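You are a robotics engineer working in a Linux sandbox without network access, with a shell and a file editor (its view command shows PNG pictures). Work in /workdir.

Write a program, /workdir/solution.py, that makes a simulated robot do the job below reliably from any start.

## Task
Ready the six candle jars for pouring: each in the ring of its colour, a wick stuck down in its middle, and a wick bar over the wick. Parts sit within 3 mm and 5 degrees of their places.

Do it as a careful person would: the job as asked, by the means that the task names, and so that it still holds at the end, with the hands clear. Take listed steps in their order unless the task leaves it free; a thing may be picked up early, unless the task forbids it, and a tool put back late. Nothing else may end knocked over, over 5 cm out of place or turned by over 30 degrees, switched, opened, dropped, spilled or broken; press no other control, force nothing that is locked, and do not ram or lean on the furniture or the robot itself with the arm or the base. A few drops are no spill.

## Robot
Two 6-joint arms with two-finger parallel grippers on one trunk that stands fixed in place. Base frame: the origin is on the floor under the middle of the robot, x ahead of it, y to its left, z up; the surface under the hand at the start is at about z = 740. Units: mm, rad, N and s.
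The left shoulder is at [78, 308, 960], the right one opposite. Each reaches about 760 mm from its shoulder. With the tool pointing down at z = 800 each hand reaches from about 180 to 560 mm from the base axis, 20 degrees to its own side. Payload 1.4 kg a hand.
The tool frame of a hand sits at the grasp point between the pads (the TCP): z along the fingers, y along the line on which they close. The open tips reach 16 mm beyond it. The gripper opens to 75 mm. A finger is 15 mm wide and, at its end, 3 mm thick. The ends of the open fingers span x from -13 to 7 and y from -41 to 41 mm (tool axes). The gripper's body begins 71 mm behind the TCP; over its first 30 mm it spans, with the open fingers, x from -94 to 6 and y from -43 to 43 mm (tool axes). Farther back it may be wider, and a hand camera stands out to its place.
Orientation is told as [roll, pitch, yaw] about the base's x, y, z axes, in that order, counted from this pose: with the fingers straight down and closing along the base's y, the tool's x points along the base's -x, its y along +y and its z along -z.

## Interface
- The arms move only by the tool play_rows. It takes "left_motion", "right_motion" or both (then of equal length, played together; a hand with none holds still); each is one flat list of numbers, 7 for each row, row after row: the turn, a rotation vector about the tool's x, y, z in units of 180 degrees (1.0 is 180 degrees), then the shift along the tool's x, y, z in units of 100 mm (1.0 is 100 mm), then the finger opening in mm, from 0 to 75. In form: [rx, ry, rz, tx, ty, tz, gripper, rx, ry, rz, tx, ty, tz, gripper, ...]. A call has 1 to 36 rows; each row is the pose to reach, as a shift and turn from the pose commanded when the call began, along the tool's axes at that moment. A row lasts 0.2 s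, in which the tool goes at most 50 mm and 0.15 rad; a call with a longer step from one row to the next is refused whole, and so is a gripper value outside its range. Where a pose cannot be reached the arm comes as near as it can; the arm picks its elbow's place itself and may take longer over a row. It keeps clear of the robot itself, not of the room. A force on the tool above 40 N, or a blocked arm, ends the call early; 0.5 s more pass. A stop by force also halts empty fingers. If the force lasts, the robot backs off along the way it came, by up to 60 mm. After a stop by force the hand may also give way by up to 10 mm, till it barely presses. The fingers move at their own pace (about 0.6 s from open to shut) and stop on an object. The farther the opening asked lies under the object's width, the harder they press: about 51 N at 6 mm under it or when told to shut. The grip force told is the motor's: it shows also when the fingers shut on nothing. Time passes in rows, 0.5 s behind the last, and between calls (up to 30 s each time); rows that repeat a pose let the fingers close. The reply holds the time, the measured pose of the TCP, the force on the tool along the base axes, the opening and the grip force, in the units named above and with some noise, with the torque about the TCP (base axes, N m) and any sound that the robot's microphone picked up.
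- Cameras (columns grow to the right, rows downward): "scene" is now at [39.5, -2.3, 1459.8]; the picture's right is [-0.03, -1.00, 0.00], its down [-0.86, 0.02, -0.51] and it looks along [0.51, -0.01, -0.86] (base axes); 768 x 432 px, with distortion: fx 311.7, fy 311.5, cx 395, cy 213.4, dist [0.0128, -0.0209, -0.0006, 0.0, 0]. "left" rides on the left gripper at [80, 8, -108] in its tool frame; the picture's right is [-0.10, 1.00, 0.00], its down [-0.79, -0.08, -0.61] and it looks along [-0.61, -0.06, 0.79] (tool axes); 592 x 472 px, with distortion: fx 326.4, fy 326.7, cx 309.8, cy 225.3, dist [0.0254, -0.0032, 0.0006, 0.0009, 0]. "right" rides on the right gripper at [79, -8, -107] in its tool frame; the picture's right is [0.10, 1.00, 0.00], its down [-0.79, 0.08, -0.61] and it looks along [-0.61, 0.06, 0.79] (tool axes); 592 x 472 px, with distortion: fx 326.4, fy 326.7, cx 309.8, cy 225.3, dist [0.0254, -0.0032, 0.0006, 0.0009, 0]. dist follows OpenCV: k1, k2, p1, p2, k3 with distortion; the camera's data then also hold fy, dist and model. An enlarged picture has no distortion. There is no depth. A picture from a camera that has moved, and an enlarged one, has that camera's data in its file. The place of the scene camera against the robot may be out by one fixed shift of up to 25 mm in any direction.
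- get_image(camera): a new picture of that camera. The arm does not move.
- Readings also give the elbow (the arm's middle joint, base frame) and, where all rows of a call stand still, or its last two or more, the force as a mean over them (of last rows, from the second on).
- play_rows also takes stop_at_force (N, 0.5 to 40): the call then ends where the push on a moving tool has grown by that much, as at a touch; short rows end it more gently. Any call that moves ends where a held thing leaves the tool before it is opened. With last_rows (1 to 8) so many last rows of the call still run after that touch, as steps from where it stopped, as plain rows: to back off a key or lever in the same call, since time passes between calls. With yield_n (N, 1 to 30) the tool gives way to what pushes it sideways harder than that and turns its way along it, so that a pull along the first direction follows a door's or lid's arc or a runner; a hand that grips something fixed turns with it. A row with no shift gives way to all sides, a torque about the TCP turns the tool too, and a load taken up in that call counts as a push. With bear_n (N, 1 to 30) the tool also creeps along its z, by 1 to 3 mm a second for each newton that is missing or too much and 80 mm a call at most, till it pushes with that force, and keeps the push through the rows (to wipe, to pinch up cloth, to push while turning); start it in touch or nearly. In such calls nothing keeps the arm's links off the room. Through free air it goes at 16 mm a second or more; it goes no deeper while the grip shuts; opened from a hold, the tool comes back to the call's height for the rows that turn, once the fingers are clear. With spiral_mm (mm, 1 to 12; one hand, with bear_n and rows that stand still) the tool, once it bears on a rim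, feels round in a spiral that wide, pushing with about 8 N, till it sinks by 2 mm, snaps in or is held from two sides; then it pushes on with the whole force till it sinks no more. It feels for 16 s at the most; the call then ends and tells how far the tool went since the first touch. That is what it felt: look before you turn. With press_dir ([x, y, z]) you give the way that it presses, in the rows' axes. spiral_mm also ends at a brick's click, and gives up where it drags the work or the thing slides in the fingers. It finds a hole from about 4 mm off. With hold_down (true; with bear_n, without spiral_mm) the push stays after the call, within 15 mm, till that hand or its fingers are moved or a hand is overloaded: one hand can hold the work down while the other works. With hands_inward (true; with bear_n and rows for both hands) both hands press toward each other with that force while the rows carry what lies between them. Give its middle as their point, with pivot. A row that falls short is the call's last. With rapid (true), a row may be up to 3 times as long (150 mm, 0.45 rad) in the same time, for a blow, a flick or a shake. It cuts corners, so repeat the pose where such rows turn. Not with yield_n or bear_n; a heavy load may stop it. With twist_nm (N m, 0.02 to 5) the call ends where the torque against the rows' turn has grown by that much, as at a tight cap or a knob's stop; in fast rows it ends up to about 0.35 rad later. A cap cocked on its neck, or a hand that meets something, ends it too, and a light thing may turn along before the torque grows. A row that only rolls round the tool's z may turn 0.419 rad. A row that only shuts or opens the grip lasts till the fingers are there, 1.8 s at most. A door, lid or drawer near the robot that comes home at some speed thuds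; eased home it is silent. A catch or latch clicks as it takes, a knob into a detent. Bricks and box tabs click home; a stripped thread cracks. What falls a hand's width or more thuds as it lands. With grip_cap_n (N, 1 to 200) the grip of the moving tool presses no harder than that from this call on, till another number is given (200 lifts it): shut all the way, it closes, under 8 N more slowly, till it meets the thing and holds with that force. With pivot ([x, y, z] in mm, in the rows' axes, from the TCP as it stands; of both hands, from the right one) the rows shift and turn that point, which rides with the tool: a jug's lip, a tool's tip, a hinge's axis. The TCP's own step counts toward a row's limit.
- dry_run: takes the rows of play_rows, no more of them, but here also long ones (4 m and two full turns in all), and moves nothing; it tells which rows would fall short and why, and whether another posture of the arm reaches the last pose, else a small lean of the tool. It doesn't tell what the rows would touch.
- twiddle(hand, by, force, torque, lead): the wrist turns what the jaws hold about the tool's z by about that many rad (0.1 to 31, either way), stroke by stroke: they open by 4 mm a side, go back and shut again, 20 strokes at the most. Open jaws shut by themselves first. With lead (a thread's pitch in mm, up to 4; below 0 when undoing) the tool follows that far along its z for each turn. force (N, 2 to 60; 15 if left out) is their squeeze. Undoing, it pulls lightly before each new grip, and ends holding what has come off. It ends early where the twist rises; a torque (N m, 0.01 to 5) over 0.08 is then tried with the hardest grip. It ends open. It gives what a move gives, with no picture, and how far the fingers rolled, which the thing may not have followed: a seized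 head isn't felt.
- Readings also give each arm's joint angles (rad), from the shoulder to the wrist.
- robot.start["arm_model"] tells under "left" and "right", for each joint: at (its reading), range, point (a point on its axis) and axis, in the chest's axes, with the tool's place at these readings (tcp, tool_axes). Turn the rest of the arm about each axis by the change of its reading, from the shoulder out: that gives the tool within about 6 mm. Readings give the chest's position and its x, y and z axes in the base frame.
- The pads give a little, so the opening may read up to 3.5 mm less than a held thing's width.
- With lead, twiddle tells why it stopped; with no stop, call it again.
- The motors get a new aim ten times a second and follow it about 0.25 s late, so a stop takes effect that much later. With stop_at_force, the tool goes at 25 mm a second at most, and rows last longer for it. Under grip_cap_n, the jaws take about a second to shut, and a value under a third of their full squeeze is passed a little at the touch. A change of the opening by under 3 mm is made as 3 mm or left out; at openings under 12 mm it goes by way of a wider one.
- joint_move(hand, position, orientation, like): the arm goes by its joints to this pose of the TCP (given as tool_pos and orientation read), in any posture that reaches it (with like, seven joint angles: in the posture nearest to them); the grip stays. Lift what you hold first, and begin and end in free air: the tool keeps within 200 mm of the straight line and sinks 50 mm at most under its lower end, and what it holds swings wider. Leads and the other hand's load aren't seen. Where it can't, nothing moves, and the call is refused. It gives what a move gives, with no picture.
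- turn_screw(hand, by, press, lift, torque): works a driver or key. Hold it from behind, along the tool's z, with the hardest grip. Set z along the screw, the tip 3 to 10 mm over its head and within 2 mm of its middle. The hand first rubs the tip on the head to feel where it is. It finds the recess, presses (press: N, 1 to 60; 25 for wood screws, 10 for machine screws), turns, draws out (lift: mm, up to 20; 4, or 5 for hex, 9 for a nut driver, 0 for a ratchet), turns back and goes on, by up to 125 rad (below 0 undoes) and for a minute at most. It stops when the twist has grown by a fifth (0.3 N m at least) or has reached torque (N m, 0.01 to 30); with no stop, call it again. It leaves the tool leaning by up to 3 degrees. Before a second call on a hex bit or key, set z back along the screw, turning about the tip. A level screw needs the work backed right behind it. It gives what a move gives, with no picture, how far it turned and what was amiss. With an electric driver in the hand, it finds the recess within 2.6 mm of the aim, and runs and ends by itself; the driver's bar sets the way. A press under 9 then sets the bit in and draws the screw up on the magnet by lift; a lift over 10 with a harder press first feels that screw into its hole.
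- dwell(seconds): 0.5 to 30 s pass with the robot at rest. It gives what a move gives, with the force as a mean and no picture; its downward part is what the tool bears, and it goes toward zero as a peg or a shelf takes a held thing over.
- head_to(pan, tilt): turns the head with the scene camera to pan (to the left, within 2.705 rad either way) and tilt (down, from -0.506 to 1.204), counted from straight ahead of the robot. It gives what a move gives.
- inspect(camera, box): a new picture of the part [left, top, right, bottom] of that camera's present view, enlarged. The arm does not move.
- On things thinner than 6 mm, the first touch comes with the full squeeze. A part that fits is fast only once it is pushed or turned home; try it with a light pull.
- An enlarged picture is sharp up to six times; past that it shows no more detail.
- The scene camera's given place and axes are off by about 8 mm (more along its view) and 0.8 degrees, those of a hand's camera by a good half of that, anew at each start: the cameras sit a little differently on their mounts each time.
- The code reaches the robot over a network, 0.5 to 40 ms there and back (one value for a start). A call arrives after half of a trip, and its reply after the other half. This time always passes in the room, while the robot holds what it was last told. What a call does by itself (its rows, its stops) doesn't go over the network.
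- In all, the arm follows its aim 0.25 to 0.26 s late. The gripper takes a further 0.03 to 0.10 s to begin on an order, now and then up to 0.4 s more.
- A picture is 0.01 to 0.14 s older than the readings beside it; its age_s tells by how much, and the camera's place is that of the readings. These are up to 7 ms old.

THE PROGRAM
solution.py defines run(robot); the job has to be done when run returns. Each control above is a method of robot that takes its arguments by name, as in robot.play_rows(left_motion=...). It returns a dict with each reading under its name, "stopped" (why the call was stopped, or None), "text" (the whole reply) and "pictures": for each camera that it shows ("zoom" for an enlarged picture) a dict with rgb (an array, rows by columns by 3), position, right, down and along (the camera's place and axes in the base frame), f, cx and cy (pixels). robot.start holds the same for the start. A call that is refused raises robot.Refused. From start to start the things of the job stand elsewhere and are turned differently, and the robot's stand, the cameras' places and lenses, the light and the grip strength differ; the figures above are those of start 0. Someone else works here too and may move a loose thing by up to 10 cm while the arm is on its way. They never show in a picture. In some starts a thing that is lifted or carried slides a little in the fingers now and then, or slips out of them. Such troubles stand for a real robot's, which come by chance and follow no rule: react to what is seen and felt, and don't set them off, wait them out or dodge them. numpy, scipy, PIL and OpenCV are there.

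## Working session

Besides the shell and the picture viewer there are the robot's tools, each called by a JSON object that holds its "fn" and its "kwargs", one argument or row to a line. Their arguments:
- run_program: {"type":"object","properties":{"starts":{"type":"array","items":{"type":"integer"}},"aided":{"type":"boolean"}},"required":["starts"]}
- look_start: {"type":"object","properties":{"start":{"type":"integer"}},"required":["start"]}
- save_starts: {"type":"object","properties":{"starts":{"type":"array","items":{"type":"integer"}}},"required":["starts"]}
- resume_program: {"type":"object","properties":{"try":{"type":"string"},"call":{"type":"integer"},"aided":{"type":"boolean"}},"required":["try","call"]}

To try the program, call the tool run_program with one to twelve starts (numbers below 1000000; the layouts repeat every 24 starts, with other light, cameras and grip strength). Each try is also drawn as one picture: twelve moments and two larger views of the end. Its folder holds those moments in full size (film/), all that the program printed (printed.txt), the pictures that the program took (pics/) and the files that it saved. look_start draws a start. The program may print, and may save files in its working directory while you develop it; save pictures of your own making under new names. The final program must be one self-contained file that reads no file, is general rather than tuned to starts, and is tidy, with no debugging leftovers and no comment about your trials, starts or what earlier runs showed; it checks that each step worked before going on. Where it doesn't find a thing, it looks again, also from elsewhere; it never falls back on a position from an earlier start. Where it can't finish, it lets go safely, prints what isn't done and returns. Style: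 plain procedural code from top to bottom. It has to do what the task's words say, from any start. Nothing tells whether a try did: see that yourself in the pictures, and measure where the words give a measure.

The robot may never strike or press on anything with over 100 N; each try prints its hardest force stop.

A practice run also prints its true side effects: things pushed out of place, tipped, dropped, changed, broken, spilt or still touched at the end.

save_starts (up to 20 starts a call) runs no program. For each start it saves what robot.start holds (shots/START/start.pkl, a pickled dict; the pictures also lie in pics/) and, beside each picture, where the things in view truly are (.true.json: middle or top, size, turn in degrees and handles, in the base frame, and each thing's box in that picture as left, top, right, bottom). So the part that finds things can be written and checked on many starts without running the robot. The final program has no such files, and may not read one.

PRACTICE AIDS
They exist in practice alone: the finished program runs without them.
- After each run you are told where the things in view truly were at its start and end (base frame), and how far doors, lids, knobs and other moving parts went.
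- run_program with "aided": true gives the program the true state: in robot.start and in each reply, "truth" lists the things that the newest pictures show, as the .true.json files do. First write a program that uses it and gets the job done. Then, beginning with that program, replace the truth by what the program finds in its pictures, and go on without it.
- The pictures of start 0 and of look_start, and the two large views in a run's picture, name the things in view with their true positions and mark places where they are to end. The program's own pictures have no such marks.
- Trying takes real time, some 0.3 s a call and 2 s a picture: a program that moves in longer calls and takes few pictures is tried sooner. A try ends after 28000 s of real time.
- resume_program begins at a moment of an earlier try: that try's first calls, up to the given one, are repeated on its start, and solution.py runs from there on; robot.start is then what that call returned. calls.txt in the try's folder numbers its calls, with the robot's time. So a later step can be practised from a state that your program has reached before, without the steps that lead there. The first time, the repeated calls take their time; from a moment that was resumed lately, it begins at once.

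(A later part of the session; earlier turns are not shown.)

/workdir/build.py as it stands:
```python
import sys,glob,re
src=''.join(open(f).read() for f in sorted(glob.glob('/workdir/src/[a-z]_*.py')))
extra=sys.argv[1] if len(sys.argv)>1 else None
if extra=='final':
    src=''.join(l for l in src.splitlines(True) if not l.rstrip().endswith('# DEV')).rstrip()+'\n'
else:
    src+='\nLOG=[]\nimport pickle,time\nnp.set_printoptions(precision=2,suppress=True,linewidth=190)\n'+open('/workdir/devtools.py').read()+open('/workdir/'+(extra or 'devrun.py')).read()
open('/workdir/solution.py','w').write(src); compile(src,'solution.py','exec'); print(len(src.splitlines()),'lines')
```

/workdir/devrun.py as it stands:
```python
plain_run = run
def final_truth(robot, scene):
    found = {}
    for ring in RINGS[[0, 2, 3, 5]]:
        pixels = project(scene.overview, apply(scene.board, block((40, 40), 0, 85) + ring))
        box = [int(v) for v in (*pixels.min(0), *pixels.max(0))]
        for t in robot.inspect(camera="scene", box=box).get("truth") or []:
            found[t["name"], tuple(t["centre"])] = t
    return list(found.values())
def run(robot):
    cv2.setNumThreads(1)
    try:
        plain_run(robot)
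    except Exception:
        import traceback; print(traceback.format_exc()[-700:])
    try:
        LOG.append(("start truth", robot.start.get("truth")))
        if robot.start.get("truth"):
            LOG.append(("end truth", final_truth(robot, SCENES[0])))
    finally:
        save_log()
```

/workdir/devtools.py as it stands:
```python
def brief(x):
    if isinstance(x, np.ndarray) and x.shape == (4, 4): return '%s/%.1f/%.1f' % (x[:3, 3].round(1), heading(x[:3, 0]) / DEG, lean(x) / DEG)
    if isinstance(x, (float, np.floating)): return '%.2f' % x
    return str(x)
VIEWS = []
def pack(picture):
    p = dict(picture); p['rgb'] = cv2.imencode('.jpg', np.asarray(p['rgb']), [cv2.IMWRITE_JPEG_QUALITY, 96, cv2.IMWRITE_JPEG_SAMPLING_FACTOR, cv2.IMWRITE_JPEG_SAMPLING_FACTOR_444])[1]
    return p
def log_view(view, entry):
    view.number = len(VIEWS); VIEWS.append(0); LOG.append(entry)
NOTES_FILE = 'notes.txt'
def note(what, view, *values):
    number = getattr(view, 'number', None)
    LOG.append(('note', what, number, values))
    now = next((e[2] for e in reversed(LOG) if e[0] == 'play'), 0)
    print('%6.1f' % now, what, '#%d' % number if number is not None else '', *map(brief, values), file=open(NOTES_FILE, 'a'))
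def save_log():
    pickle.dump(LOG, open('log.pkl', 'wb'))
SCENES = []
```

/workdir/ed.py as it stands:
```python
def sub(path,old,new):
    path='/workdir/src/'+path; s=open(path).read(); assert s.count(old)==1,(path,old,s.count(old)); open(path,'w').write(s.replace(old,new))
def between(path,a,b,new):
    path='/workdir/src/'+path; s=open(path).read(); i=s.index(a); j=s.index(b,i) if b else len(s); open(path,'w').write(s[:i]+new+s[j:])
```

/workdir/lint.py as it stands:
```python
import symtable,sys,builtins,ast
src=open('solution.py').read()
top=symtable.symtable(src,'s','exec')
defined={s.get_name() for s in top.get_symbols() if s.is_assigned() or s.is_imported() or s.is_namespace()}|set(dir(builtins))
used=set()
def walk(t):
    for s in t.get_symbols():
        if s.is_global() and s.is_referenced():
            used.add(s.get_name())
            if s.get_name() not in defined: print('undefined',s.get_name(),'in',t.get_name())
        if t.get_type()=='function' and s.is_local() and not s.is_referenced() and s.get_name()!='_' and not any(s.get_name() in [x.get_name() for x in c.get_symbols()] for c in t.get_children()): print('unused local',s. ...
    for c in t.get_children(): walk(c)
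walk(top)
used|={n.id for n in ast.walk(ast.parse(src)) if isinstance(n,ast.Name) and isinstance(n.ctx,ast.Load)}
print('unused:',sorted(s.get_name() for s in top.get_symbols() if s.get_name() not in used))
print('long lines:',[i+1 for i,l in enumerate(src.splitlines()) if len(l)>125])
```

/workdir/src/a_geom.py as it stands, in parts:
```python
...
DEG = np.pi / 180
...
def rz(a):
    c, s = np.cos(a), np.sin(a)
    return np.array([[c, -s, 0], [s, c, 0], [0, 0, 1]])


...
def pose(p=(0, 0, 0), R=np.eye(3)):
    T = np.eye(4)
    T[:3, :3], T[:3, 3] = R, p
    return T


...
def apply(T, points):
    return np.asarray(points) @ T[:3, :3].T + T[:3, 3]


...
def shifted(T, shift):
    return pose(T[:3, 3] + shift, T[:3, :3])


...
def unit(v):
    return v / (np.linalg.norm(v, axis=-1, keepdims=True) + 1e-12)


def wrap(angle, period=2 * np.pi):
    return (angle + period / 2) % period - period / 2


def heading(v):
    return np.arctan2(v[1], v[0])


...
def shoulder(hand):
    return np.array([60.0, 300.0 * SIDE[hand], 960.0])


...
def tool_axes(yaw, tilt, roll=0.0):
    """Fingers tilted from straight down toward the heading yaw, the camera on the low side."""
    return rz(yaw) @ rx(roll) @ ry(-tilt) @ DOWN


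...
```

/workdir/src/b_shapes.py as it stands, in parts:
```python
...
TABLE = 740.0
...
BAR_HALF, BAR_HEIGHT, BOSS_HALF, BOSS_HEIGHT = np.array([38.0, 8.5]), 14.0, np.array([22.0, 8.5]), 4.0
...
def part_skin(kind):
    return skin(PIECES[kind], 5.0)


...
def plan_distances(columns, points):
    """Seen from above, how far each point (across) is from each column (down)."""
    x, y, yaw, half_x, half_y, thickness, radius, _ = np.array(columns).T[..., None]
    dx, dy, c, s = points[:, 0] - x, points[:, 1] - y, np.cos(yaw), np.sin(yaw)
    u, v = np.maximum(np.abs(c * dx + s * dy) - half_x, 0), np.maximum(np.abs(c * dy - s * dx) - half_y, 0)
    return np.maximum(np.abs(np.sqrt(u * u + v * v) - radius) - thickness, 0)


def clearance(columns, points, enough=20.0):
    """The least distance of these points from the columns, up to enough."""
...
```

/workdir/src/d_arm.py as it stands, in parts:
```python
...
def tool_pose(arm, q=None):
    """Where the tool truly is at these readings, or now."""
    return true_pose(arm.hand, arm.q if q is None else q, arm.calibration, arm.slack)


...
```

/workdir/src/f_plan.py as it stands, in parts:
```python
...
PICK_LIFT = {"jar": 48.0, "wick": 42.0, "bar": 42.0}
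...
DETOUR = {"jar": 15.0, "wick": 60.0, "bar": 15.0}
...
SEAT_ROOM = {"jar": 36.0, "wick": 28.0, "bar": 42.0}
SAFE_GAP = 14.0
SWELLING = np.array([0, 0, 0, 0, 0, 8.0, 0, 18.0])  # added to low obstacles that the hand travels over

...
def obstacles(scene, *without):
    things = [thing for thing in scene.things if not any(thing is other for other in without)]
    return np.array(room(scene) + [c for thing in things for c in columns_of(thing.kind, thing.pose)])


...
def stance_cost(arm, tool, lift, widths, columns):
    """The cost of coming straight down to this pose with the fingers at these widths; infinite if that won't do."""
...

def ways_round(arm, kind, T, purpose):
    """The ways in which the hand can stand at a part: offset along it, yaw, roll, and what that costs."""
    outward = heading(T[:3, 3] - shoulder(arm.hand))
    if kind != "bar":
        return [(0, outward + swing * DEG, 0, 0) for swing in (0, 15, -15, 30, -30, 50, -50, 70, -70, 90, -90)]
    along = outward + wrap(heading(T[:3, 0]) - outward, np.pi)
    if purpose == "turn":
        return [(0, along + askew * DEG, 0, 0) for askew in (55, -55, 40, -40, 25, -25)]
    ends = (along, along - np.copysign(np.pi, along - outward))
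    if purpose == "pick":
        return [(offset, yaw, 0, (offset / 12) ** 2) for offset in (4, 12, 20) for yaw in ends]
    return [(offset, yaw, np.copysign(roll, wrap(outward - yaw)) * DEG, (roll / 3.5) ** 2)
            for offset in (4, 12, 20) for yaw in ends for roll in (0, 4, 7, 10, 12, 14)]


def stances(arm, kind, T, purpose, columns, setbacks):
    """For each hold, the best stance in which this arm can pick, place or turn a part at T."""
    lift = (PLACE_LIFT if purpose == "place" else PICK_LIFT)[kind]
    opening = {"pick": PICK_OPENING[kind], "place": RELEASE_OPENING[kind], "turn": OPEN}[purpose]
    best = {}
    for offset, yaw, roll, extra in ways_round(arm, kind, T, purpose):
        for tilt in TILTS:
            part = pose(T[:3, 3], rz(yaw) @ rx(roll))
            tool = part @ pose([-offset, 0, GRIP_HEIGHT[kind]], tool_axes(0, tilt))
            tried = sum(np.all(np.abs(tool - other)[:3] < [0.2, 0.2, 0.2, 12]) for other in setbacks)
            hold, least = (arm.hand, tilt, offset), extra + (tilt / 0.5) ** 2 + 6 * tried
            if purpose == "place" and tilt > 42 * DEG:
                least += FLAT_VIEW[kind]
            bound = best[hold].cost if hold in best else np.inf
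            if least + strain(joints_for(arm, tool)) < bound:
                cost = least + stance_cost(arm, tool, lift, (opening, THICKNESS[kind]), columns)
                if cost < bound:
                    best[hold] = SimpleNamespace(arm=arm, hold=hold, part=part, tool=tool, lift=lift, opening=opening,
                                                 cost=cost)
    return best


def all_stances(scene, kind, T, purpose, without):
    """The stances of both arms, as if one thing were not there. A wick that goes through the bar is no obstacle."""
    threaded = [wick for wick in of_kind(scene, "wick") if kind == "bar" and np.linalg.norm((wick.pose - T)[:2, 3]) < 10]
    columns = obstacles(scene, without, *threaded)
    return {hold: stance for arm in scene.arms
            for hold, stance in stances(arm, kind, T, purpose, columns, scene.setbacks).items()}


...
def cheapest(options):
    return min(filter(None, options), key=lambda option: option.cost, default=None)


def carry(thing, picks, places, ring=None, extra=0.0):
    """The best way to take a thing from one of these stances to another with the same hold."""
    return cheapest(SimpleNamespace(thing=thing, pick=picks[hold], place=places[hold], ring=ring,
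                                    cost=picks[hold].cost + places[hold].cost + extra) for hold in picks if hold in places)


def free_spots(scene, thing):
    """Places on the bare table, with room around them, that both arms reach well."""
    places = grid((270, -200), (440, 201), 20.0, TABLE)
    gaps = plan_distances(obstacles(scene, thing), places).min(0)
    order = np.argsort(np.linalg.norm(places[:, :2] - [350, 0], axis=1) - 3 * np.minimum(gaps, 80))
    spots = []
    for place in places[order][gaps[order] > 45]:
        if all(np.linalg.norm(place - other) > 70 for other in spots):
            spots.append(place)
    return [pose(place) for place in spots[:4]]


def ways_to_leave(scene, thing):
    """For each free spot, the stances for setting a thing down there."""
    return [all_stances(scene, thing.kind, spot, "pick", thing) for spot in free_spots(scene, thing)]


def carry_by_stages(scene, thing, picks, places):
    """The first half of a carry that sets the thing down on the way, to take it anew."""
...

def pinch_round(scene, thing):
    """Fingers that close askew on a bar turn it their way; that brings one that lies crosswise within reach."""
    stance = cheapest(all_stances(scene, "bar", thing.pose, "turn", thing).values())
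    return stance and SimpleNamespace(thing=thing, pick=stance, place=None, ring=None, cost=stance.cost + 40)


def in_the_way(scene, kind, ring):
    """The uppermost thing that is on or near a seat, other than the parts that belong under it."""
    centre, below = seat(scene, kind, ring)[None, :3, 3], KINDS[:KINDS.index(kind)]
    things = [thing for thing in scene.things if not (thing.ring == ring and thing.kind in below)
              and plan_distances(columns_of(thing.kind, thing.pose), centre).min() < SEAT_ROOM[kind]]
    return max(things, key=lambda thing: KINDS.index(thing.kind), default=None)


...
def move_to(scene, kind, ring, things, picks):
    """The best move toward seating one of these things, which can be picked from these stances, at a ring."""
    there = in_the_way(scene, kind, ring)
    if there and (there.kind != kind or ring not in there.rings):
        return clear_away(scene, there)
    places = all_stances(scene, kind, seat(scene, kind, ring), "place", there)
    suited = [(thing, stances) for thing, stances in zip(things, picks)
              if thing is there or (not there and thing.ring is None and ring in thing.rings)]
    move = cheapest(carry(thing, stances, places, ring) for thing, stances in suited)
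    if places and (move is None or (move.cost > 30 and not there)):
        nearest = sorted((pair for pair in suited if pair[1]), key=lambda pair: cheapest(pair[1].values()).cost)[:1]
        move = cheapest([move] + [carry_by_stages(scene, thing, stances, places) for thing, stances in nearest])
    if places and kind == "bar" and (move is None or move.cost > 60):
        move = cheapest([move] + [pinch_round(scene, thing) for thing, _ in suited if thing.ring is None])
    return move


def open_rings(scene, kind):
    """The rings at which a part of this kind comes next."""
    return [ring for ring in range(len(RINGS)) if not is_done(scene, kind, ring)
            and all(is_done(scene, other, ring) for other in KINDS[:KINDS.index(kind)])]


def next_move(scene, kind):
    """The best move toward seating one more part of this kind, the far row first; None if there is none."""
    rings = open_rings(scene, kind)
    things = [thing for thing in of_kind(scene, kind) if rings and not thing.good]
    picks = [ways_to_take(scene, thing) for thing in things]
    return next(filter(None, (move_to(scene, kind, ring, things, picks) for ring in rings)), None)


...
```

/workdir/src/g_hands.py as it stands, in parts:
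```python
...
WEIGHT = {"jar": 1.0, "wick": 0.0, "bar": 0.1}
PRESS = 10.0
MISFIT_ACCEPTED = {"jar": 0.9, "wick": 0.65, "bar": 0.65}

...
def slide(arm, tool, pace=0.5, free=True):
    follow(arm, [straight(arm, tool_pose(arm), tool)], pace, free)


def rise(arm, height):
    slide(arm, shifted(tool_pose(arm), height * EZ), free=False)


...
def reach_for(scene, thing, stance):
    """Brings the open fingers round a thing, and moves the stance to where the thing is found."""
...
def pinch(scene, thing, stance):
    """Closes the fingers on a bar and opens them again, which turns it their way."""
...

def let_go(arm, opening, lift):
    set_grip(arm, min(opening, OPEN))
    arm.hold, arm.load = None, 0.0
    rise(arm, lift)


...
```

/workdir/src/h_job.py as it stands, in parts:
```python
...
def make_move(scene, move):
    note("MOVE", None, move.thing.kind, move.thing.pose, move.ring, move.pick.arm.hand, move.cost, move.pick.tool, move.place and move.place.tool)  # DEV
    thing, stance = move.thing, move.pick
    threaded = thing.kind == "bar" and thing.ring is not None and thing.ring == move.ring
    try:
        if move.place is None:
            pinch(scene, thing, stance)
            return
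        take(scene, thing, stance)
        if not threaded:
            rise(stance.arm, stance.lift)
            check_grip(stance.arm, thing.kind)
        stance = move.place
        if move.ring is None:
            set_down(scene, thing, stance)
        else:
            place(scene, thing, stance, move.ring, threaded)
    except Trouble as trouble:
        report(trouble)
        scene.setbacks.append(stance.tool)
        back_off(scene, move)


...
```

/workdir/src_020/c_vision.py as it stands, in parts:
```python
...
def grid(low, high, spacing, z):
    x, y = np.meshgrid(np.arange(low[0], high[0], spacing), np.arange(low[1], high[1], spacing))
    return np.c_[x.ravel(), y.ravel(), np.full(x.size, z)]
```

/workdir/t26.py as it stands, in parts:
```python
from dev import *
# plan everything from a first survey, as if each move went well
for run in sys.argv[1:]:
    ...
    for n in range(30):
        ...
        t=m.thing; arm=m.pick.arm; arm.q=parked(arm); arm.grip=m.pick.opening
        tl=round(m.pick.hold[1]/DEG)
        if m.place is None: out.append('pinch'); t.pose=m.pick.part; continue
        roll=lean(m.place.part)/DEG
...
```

```bash
cd /workdir && cat > /tmp/e1.py <<'E'
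import sys; sys.path.insert(0,'/workdir')
from ed import *
f='src/f_plan.py'
sub(f,'''SAFE_GAP = 14.0
''','''AWKWARD = 25.0  # the cost of a pick above which a bar is first brought round or nearer
FINGERTIP = np.array([1.5, 0, 16.0])
SAFE_GAP = 14.0
''')
between(f,'def ways_round(','def stances(','''def ways_round(arm, kind, T, purpose):
    """The ways in which the hand can stand at a part: offset along it, yaw, roll, and what that costs."""
    outward = heading(T[:3, 3] - shoulder(arm.hand))
    if kind != "bar":
        ways = [(0, outward + swing * DEG, 0, 0) for swing in (0, 15, -15, 30, -30, 50, -50, 70, -70, 90, -90)]
        return ways + [(7, outward, 0, 10)] * (kind == "jar")
    along = outward + wrap(heading(T[:3, 0]) - outward, np.pi)
    ends = (along, along - np.copysign(np.pi, along - outward))
    if purpose == "turn":
        return [(0, yaw + askew * DEG, 0, 0) for askew in (55, -55, 40, -40, 25, -25) for yaw in ends]
    if purpose == "pick":
        return [(offset, yaw, 0, (offset / 12) ** 2) for offset in (4, 12, 20) for yaw in ends]
    return [(offset, yaw, np.copysign(roll, wrap(outward - yaw)) * DEG, (roll / 3.5) ** 2)
            for offset in (4, 12, 20) for yaw in ends for roll in (0, 4, 7, 10, 12, 14)]


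def tried_before(scene, tool):
    """What it costs that the tool has had setbacks in this pose."""
    return 6 * sum(np.all(np.abs(tool - other)[:3] < [0.2, 0.2, 0.2, 12]) for other in scene.setbacks)


''')
sub(f,'def stances(arm, kind, T, purpose, columns, setbacks):','def stances(scene, arm, kind, T, purpose, columns):')
sub(f,'''            tried = sum(np.all(np.abs(tool - other)[:3] < [0.2, 0.2, 0.2, 12]) for other in setbacks)
            hold, least = (arm.hand, tilt, offset), extra + (tilt / 0.5) ** 2 + 6 * tried
''','''            hold, least = (arm.hand, tilt, offset), extra + (tilt / 0.5) ** 2 + tried_before(scene, tool)
''')
sub(f,'''    return {hold: stance for arm in scene.arms
            for hold, stance in stances(arm, kind, T, purpose, columns, scene.setbacks).items()}
''','''    return {hold: stance for arm in scene.arms for hold, stance in stances(scene, arm, kind, T, purpose, columns).items()}
''')
sub(f,'''def carry(thing, picks''','''def least_cost(stances):
    return min((stance.cost for stance in stances.values()), default=np.inf)


def carry(thing, picks''')
between(f,'def free_spots(','def ways_to_leave(','''def free_spots(scene, thing):
    """Places on the bare table, with room around them, those first that both arms reach well."""
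    places = grid((270, -330), (520, 331), 20.0, TABLE)
    gaps = plan_distances(obstacles(scene, thing), places).min(0)
    order = np.argsort(np.linalg.norm(places[:, :2] - [350, 0], axis=1) - 3 * np.minimum(gaps, 80))
    spots = []
    for place in places[order][gaps[order] > 45]:
        if all(np.linalg.norm(place - other) > 80 for other in spots):
            spots.append(place)
    return [pose(place) for place in spots[:9]]


''')
between(f,'def pinch_round(','def in_the_way(','''def drag_stances(scene, thing):
    """The stances for setting a fingertip on a bar, the camera turned aside, and pulling it along by stance.pull."""
    columns, found = obstacles(scene, thing), []
    for arm, end, tilt, side in product(scene.arms, (-15, 15), np.array([40, 52, 60, 66]) * DEG, (-1, 1)):
        spot = apply(thing.pose, [end, 0, BAR_HEIGHT + 2])
        R = tool_axes(heading(spot - shoulder(arm.hand)), tilt) @ rz(side * np.pi / 2)
        tool = pose(spot - R @ FINGERTIP, R)
        for swerve in (0, 35, -35):
            pull = rz(swerve * DEG) @ unit((shoulder(arm.hand) - spot) * [1, 1, 0]) * 70
            cost = sum(stance_cost(arm, shifted(tool, k * pull), PICK_LIFT["bar"], [0], columns) for k in (0, 1)) / 2
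            if cost < np.inf and min(clearance(columns, apply(shifted(thing.pose, k * pull), part_skin("bar")))
                                     for k in (0.5, 1)) > 5:
                found.append(SimpleNamespace(arm=arm, part=shifted(thing.pose, pull), tool=tool, pull=pull, opening=0.0,
                                             lift=PICK_LIFT["bar"], cost=cost + 10 + tried_before(scene, tool)))
    return sorted(found, key=lambda stance: stance.cost)[:6]


def make_handy(scene, thing):
    """The best move that makes a bar easy to take: fingers that close askew turn it, a fingertip drags it nearer."""
    options = []
    for stance in [*all_stances(scene, "bar", thing.pose, "turn", thing).values(), *drag_stances(scene, thing)]:
        then = least_cost(all_stances(scene, "bar", stance.part, "pick", thing))
        options.append(SimpleNamespace(thing=thing, pick=stance, place=None, ring=None, then=then,
                                       cost=stance.cost + min(then, 200)))
    return cheapest(options)


''')
between(f,'    if places and (move is None or (move.cost > 30','def open_rings(','''    if places and (move is None or (move.cost > least_cost(places) + DETOUR[kind] + 8 and not there)):
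        easiest = sorted((pair for pair in suited if pair[1]), key=lambda pair: least_cost(pair[1]))[:2]
        move = cheapest([move] + [carry_by_stages(scene, thing, stances, places) for thing, stances in easiest])
    return move


''')
sub(f,'''    return next(filter(None, (move_to(scene, kind, ring, things, picks) for ring in rings)), None)
''','''    move = next(filter(None, (move_to(scene, kind, ring, things, picks) for ring in rings)), None)
    if kind == "bar" and (move is None or move.pick.cost > AWKWARD and move.thing.ring is None):
        handier = cheapest(make_handy(scene, thing) for thing, stances in zip(things, picks)
                           if thing.ring is None and least_cost(stances) > AWKWARD)
        if handier and (move is None or handier.cost < move.pick.cost):
            return handier
    return move
''')
sub(f,'''                                                 cost=cost)''','''                                                 pull=None, cost=cost)''')
sub(f,''', ring=None, then=then,
                                       cost=stance.cost + min(then, 200)))''',''', ring=None, cost=stance.cost + min(then, 200)))''')
f='src/g_hands.py'
sub(f,'''def let_go(''','''def drag(scene, thing, stance):
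    """Presses a fingertip lightly on a bar and pulls it along."""
    arm = stance.arm
    reach_for(scene, thing, stance)
    start, arm.load = tool_pose(arm), -DRAG_PRESS
    slide(arm, start, 0.25, False)
    slide(arm, shifted(start, stance.pull), 0.2, False)
    note("dragged", None, tool_pose(arm)[:3, 3] - start[:3, 3], arm.force)  # DEV
    thing.pose, arm.load = stance.part, 0.0
    rise(arm, stance.lift)


def let_go(''')
sub(f,'PRESS = 10.0\n','PRESS, DRAG_PRESS = 10.0, 3.5\n')
f='src/h_job.py'
sub(f,'''            pinch(scene, thing, stance)
''','''            scene.setbacks.append(stance.tool)
            (pinch if stance.pull is None else drag)(scene, thing, stance)
''')
E
python3 /tmp/e1.py && sed -i "s/tl=round(m.pick.hold\[1\]\/DEG)/tl=round(m.pick.hold[1]\/DEG) if m.place else 0/; s/out.append('pinch');/out.append(('pinch' if m.pick.pull is None else 'drag')+':%d'%m.cost);/" t26.py && time python3 t26.py 020_start6 020_start4 020_start20 020_start25 020_start27 020_start2 2>&1 | cut -c1-700
```

```text
Traceback (most recent call last):
  File "/tmp/e1.py", line 4, in <module>
    sub(f,'''SAFE_GAP = 14.0
    ~~~^^^^^^^^^^^^^^^^^^^^^
  File "/workdir/ed.py", line 2, in sub
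    path='/workdir/src/'+path; s=open(path).read(); assert s.count(old)==1,(path,old,s.count(old)); open(path,'w').write(s.replace(old,new))
                                 ~~~~^^^^^^
FileNotFoundError: [Errno 2] No such file or directory: '/workdir/src/src/f_plan.py'
```

```bash
cd /workdir && cat ed.py; sed -i "s#f='src/#f='#" /tmp/e1.py && python3 /tmp/e1.py && sed -i "s/tl=round(m.pick.hold\[1\]\/DEG)/tl=round(m.pick.hold[1]\/DEG) if m.place else 0/; s/out.append('pinch');/out.append(('pinch' if m.pick.pull is None else 'drag')+':%d'%m.cost);/" t26.py && time python3 t26.py 020_start6 020_start4 020_start20 020_start25 020_start27 020_start2 2>&1 | cut -c1-700
```

```text
def sub(path,old,new):
    path='/workdir/src/'+path; s=open(path).read(); assert s.count(old)==1,(path,old,s.count(old)); open(path,'w').write(s.replace(old,new))
def between(path,a,b,new):
    path='/workdir/src/'+path; s=open(path).read(); i=s.index(a); j=s.index(b,i) if b else len(s); open(path,'w').write(s[:i]+new+s[j:])
020_start6 7s 18 j0l:4/t40 j1r:3/t40 j-l:24/t51 j2r:2/t33 j3l:1/t25 j4l:9/t56 j5l:7/t46 w0l:9/t40 w1r:3/t40 w2r:2/t33 w3r:2/t33 w4r:1/t25 w5r:0/t15 b0r:81/t51r14 b1r:25/t40r12 b2r:20/t40r10 b3r:7/t40 b4r:6/t40 b5r:7/t40
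020_start4 9s 18 j0l:3/t40 j1l:7/t51 j2r:2/t33 j3l:6/t51 j4l:2/t33 j5l:5/t46 w0l:4/t40 w1r:4/t40 w2r:3/t33 w3r:2/t33 w4r:1/t25 w5r:0/t15 b-r:45/t5 b0l:30/t40r14 b1r:32/t40r14 b2r:26/t40r12 b3r:8/t40r4 pinch:6 b4r:20/t40 drag:14 b5r:9/t40
020_start20 8s 18 j0l:3/t40 j1l:8/t56 j2r:1/t25 j3l:21/t62 j4l:2/t33 j5l:7/t51 w0r:3/t40 w1r:2/t33 w2r:1/t25 w3r:1/t25 w4r:0/t15 w5r:0/t5 b0r:19/t40r10 b1r:12/t40r7 b2r:10/t25r7 b3r:3/t25 pinch:25 b4r:31/t40 drag:48 drag:14 b5r:10/t40
020_start25 9s 18 j0l:1/t25 j1l:2/t33 j2r:5/t46 j3l:0/t5 j4l:0/t15 j5l:2/t33 w0l:7/t40 w1r:3/t33 w2r:1/t25 w3r:2/t33 w4r:1/t25 w5r:0/t5 b-r:28/t15 b0l:11/t25r4 b1r:11/t40r7 b2r:7/t33r4 b3r:14/t40 pinch:2 b4r:4/t33 pinch:19 b5r:58/t51
020_start27 7s 18 j0l:1/t25 j1l:3/t33 j2r:1/t25 j3l:9/t51 j4l:2/t33 j5l:2/t33 w0l:2/t33 w1r:3/t40 w2r:2/t25 w3r:2/t33 w4r:1/t25 w5r:0/t15 b-r:25/t5 b0l:10/t40r4 b1r:13/t40r7 b2r:9/t40r4 b3r:5/t40 b4r:3/t25 b5r:3/t25
020_start2 8s 18 j0l:1/t25 j1l:1/t25 j2l:4/t40 j3l:8/t56 j4l:0/t5 j5l:2/t33 w0l:1/t25 w1l:2/t33 w2l:3/t40 w3l:1/t15 w4r:2/t33 w5r:1/t25 b-r:25/t5 b0l:10/t33r4 b-r:28/t15 b1l:12/t40r4 b2r:13/t40r7 b3r:22/t40r10 b4r:14/t40 b5r:29/t40
real	0m49.284s
user	0m49.254s
sys	0m0.151s
```

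```bash
cd /workdir && cat > /tmp/e2.py <<'E'
import sys; sys.path.insert(0,'/workdir')
from ed import *
f='f_plan.py'
sub(f,'''    return [pose(place) for place in spots[:9]]
''','''    return [pose(place, rz(yaw * DEG)) for place in spots[:8] for yaw in ((0, 40, -40) if thing.kind == "bar" else (0,))]
''')
E
python3 /tmp/e2.py; time python3 t26.py 020_start6 020_start4 020_start20 020_start25 020_start2 2>&1 | sed 's/j0.*w5r[^ ]*//'
```

```text
020_start6 7s 18  b0r:81/t51r14 b1r:25/t40r12 b2r:20/t40r10 b3r:7/t40 b4r:6/t40 b5r:7/t40
020_start4 12s 18  b-r:44/t5 b0l:28/t40r14 b1r:32/t40r14 b2r:26/t40r12 b3r:8/t40r4 pinch:6 b4r:20/t40 drag:14 b5r:9/t40
020_start20 10s 18  b0r:19/t40r10 b1r:12/t40r7 b2r:10/t25r7 b3r:3/t25 pinch:25 b-r:29/t51 b4r:2/t15 drag:48 drag:14 b5r:10/t40
020_start25 11s 18  b-r:24/t15 b0l:7/t33r4 b1r:11/t40r7 b2r:7/t33r4 b3r:14/t40 pinch:2 b4r:4/t33 pinch:19 b-r:27/t51 b5r:2/t5
020_start2 11s 18  b-r:25/t5 b0l:10/t33r4 b-r:28/t15 b1l:12/t40r4 b2r:13/t40r7 b3r:22/t40r10 b4r:14/t40 b5r:29/t40
real	0m51.312s
user	0m51.329s
sys	0m0.104s
```

```bash
cd /workdir && python3 build.py final && python3 lint.py | grep -v "unused local"; python3 build.py
```

```text
1829 lines
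unused: ['run']
long lines: []
1902 lines
```

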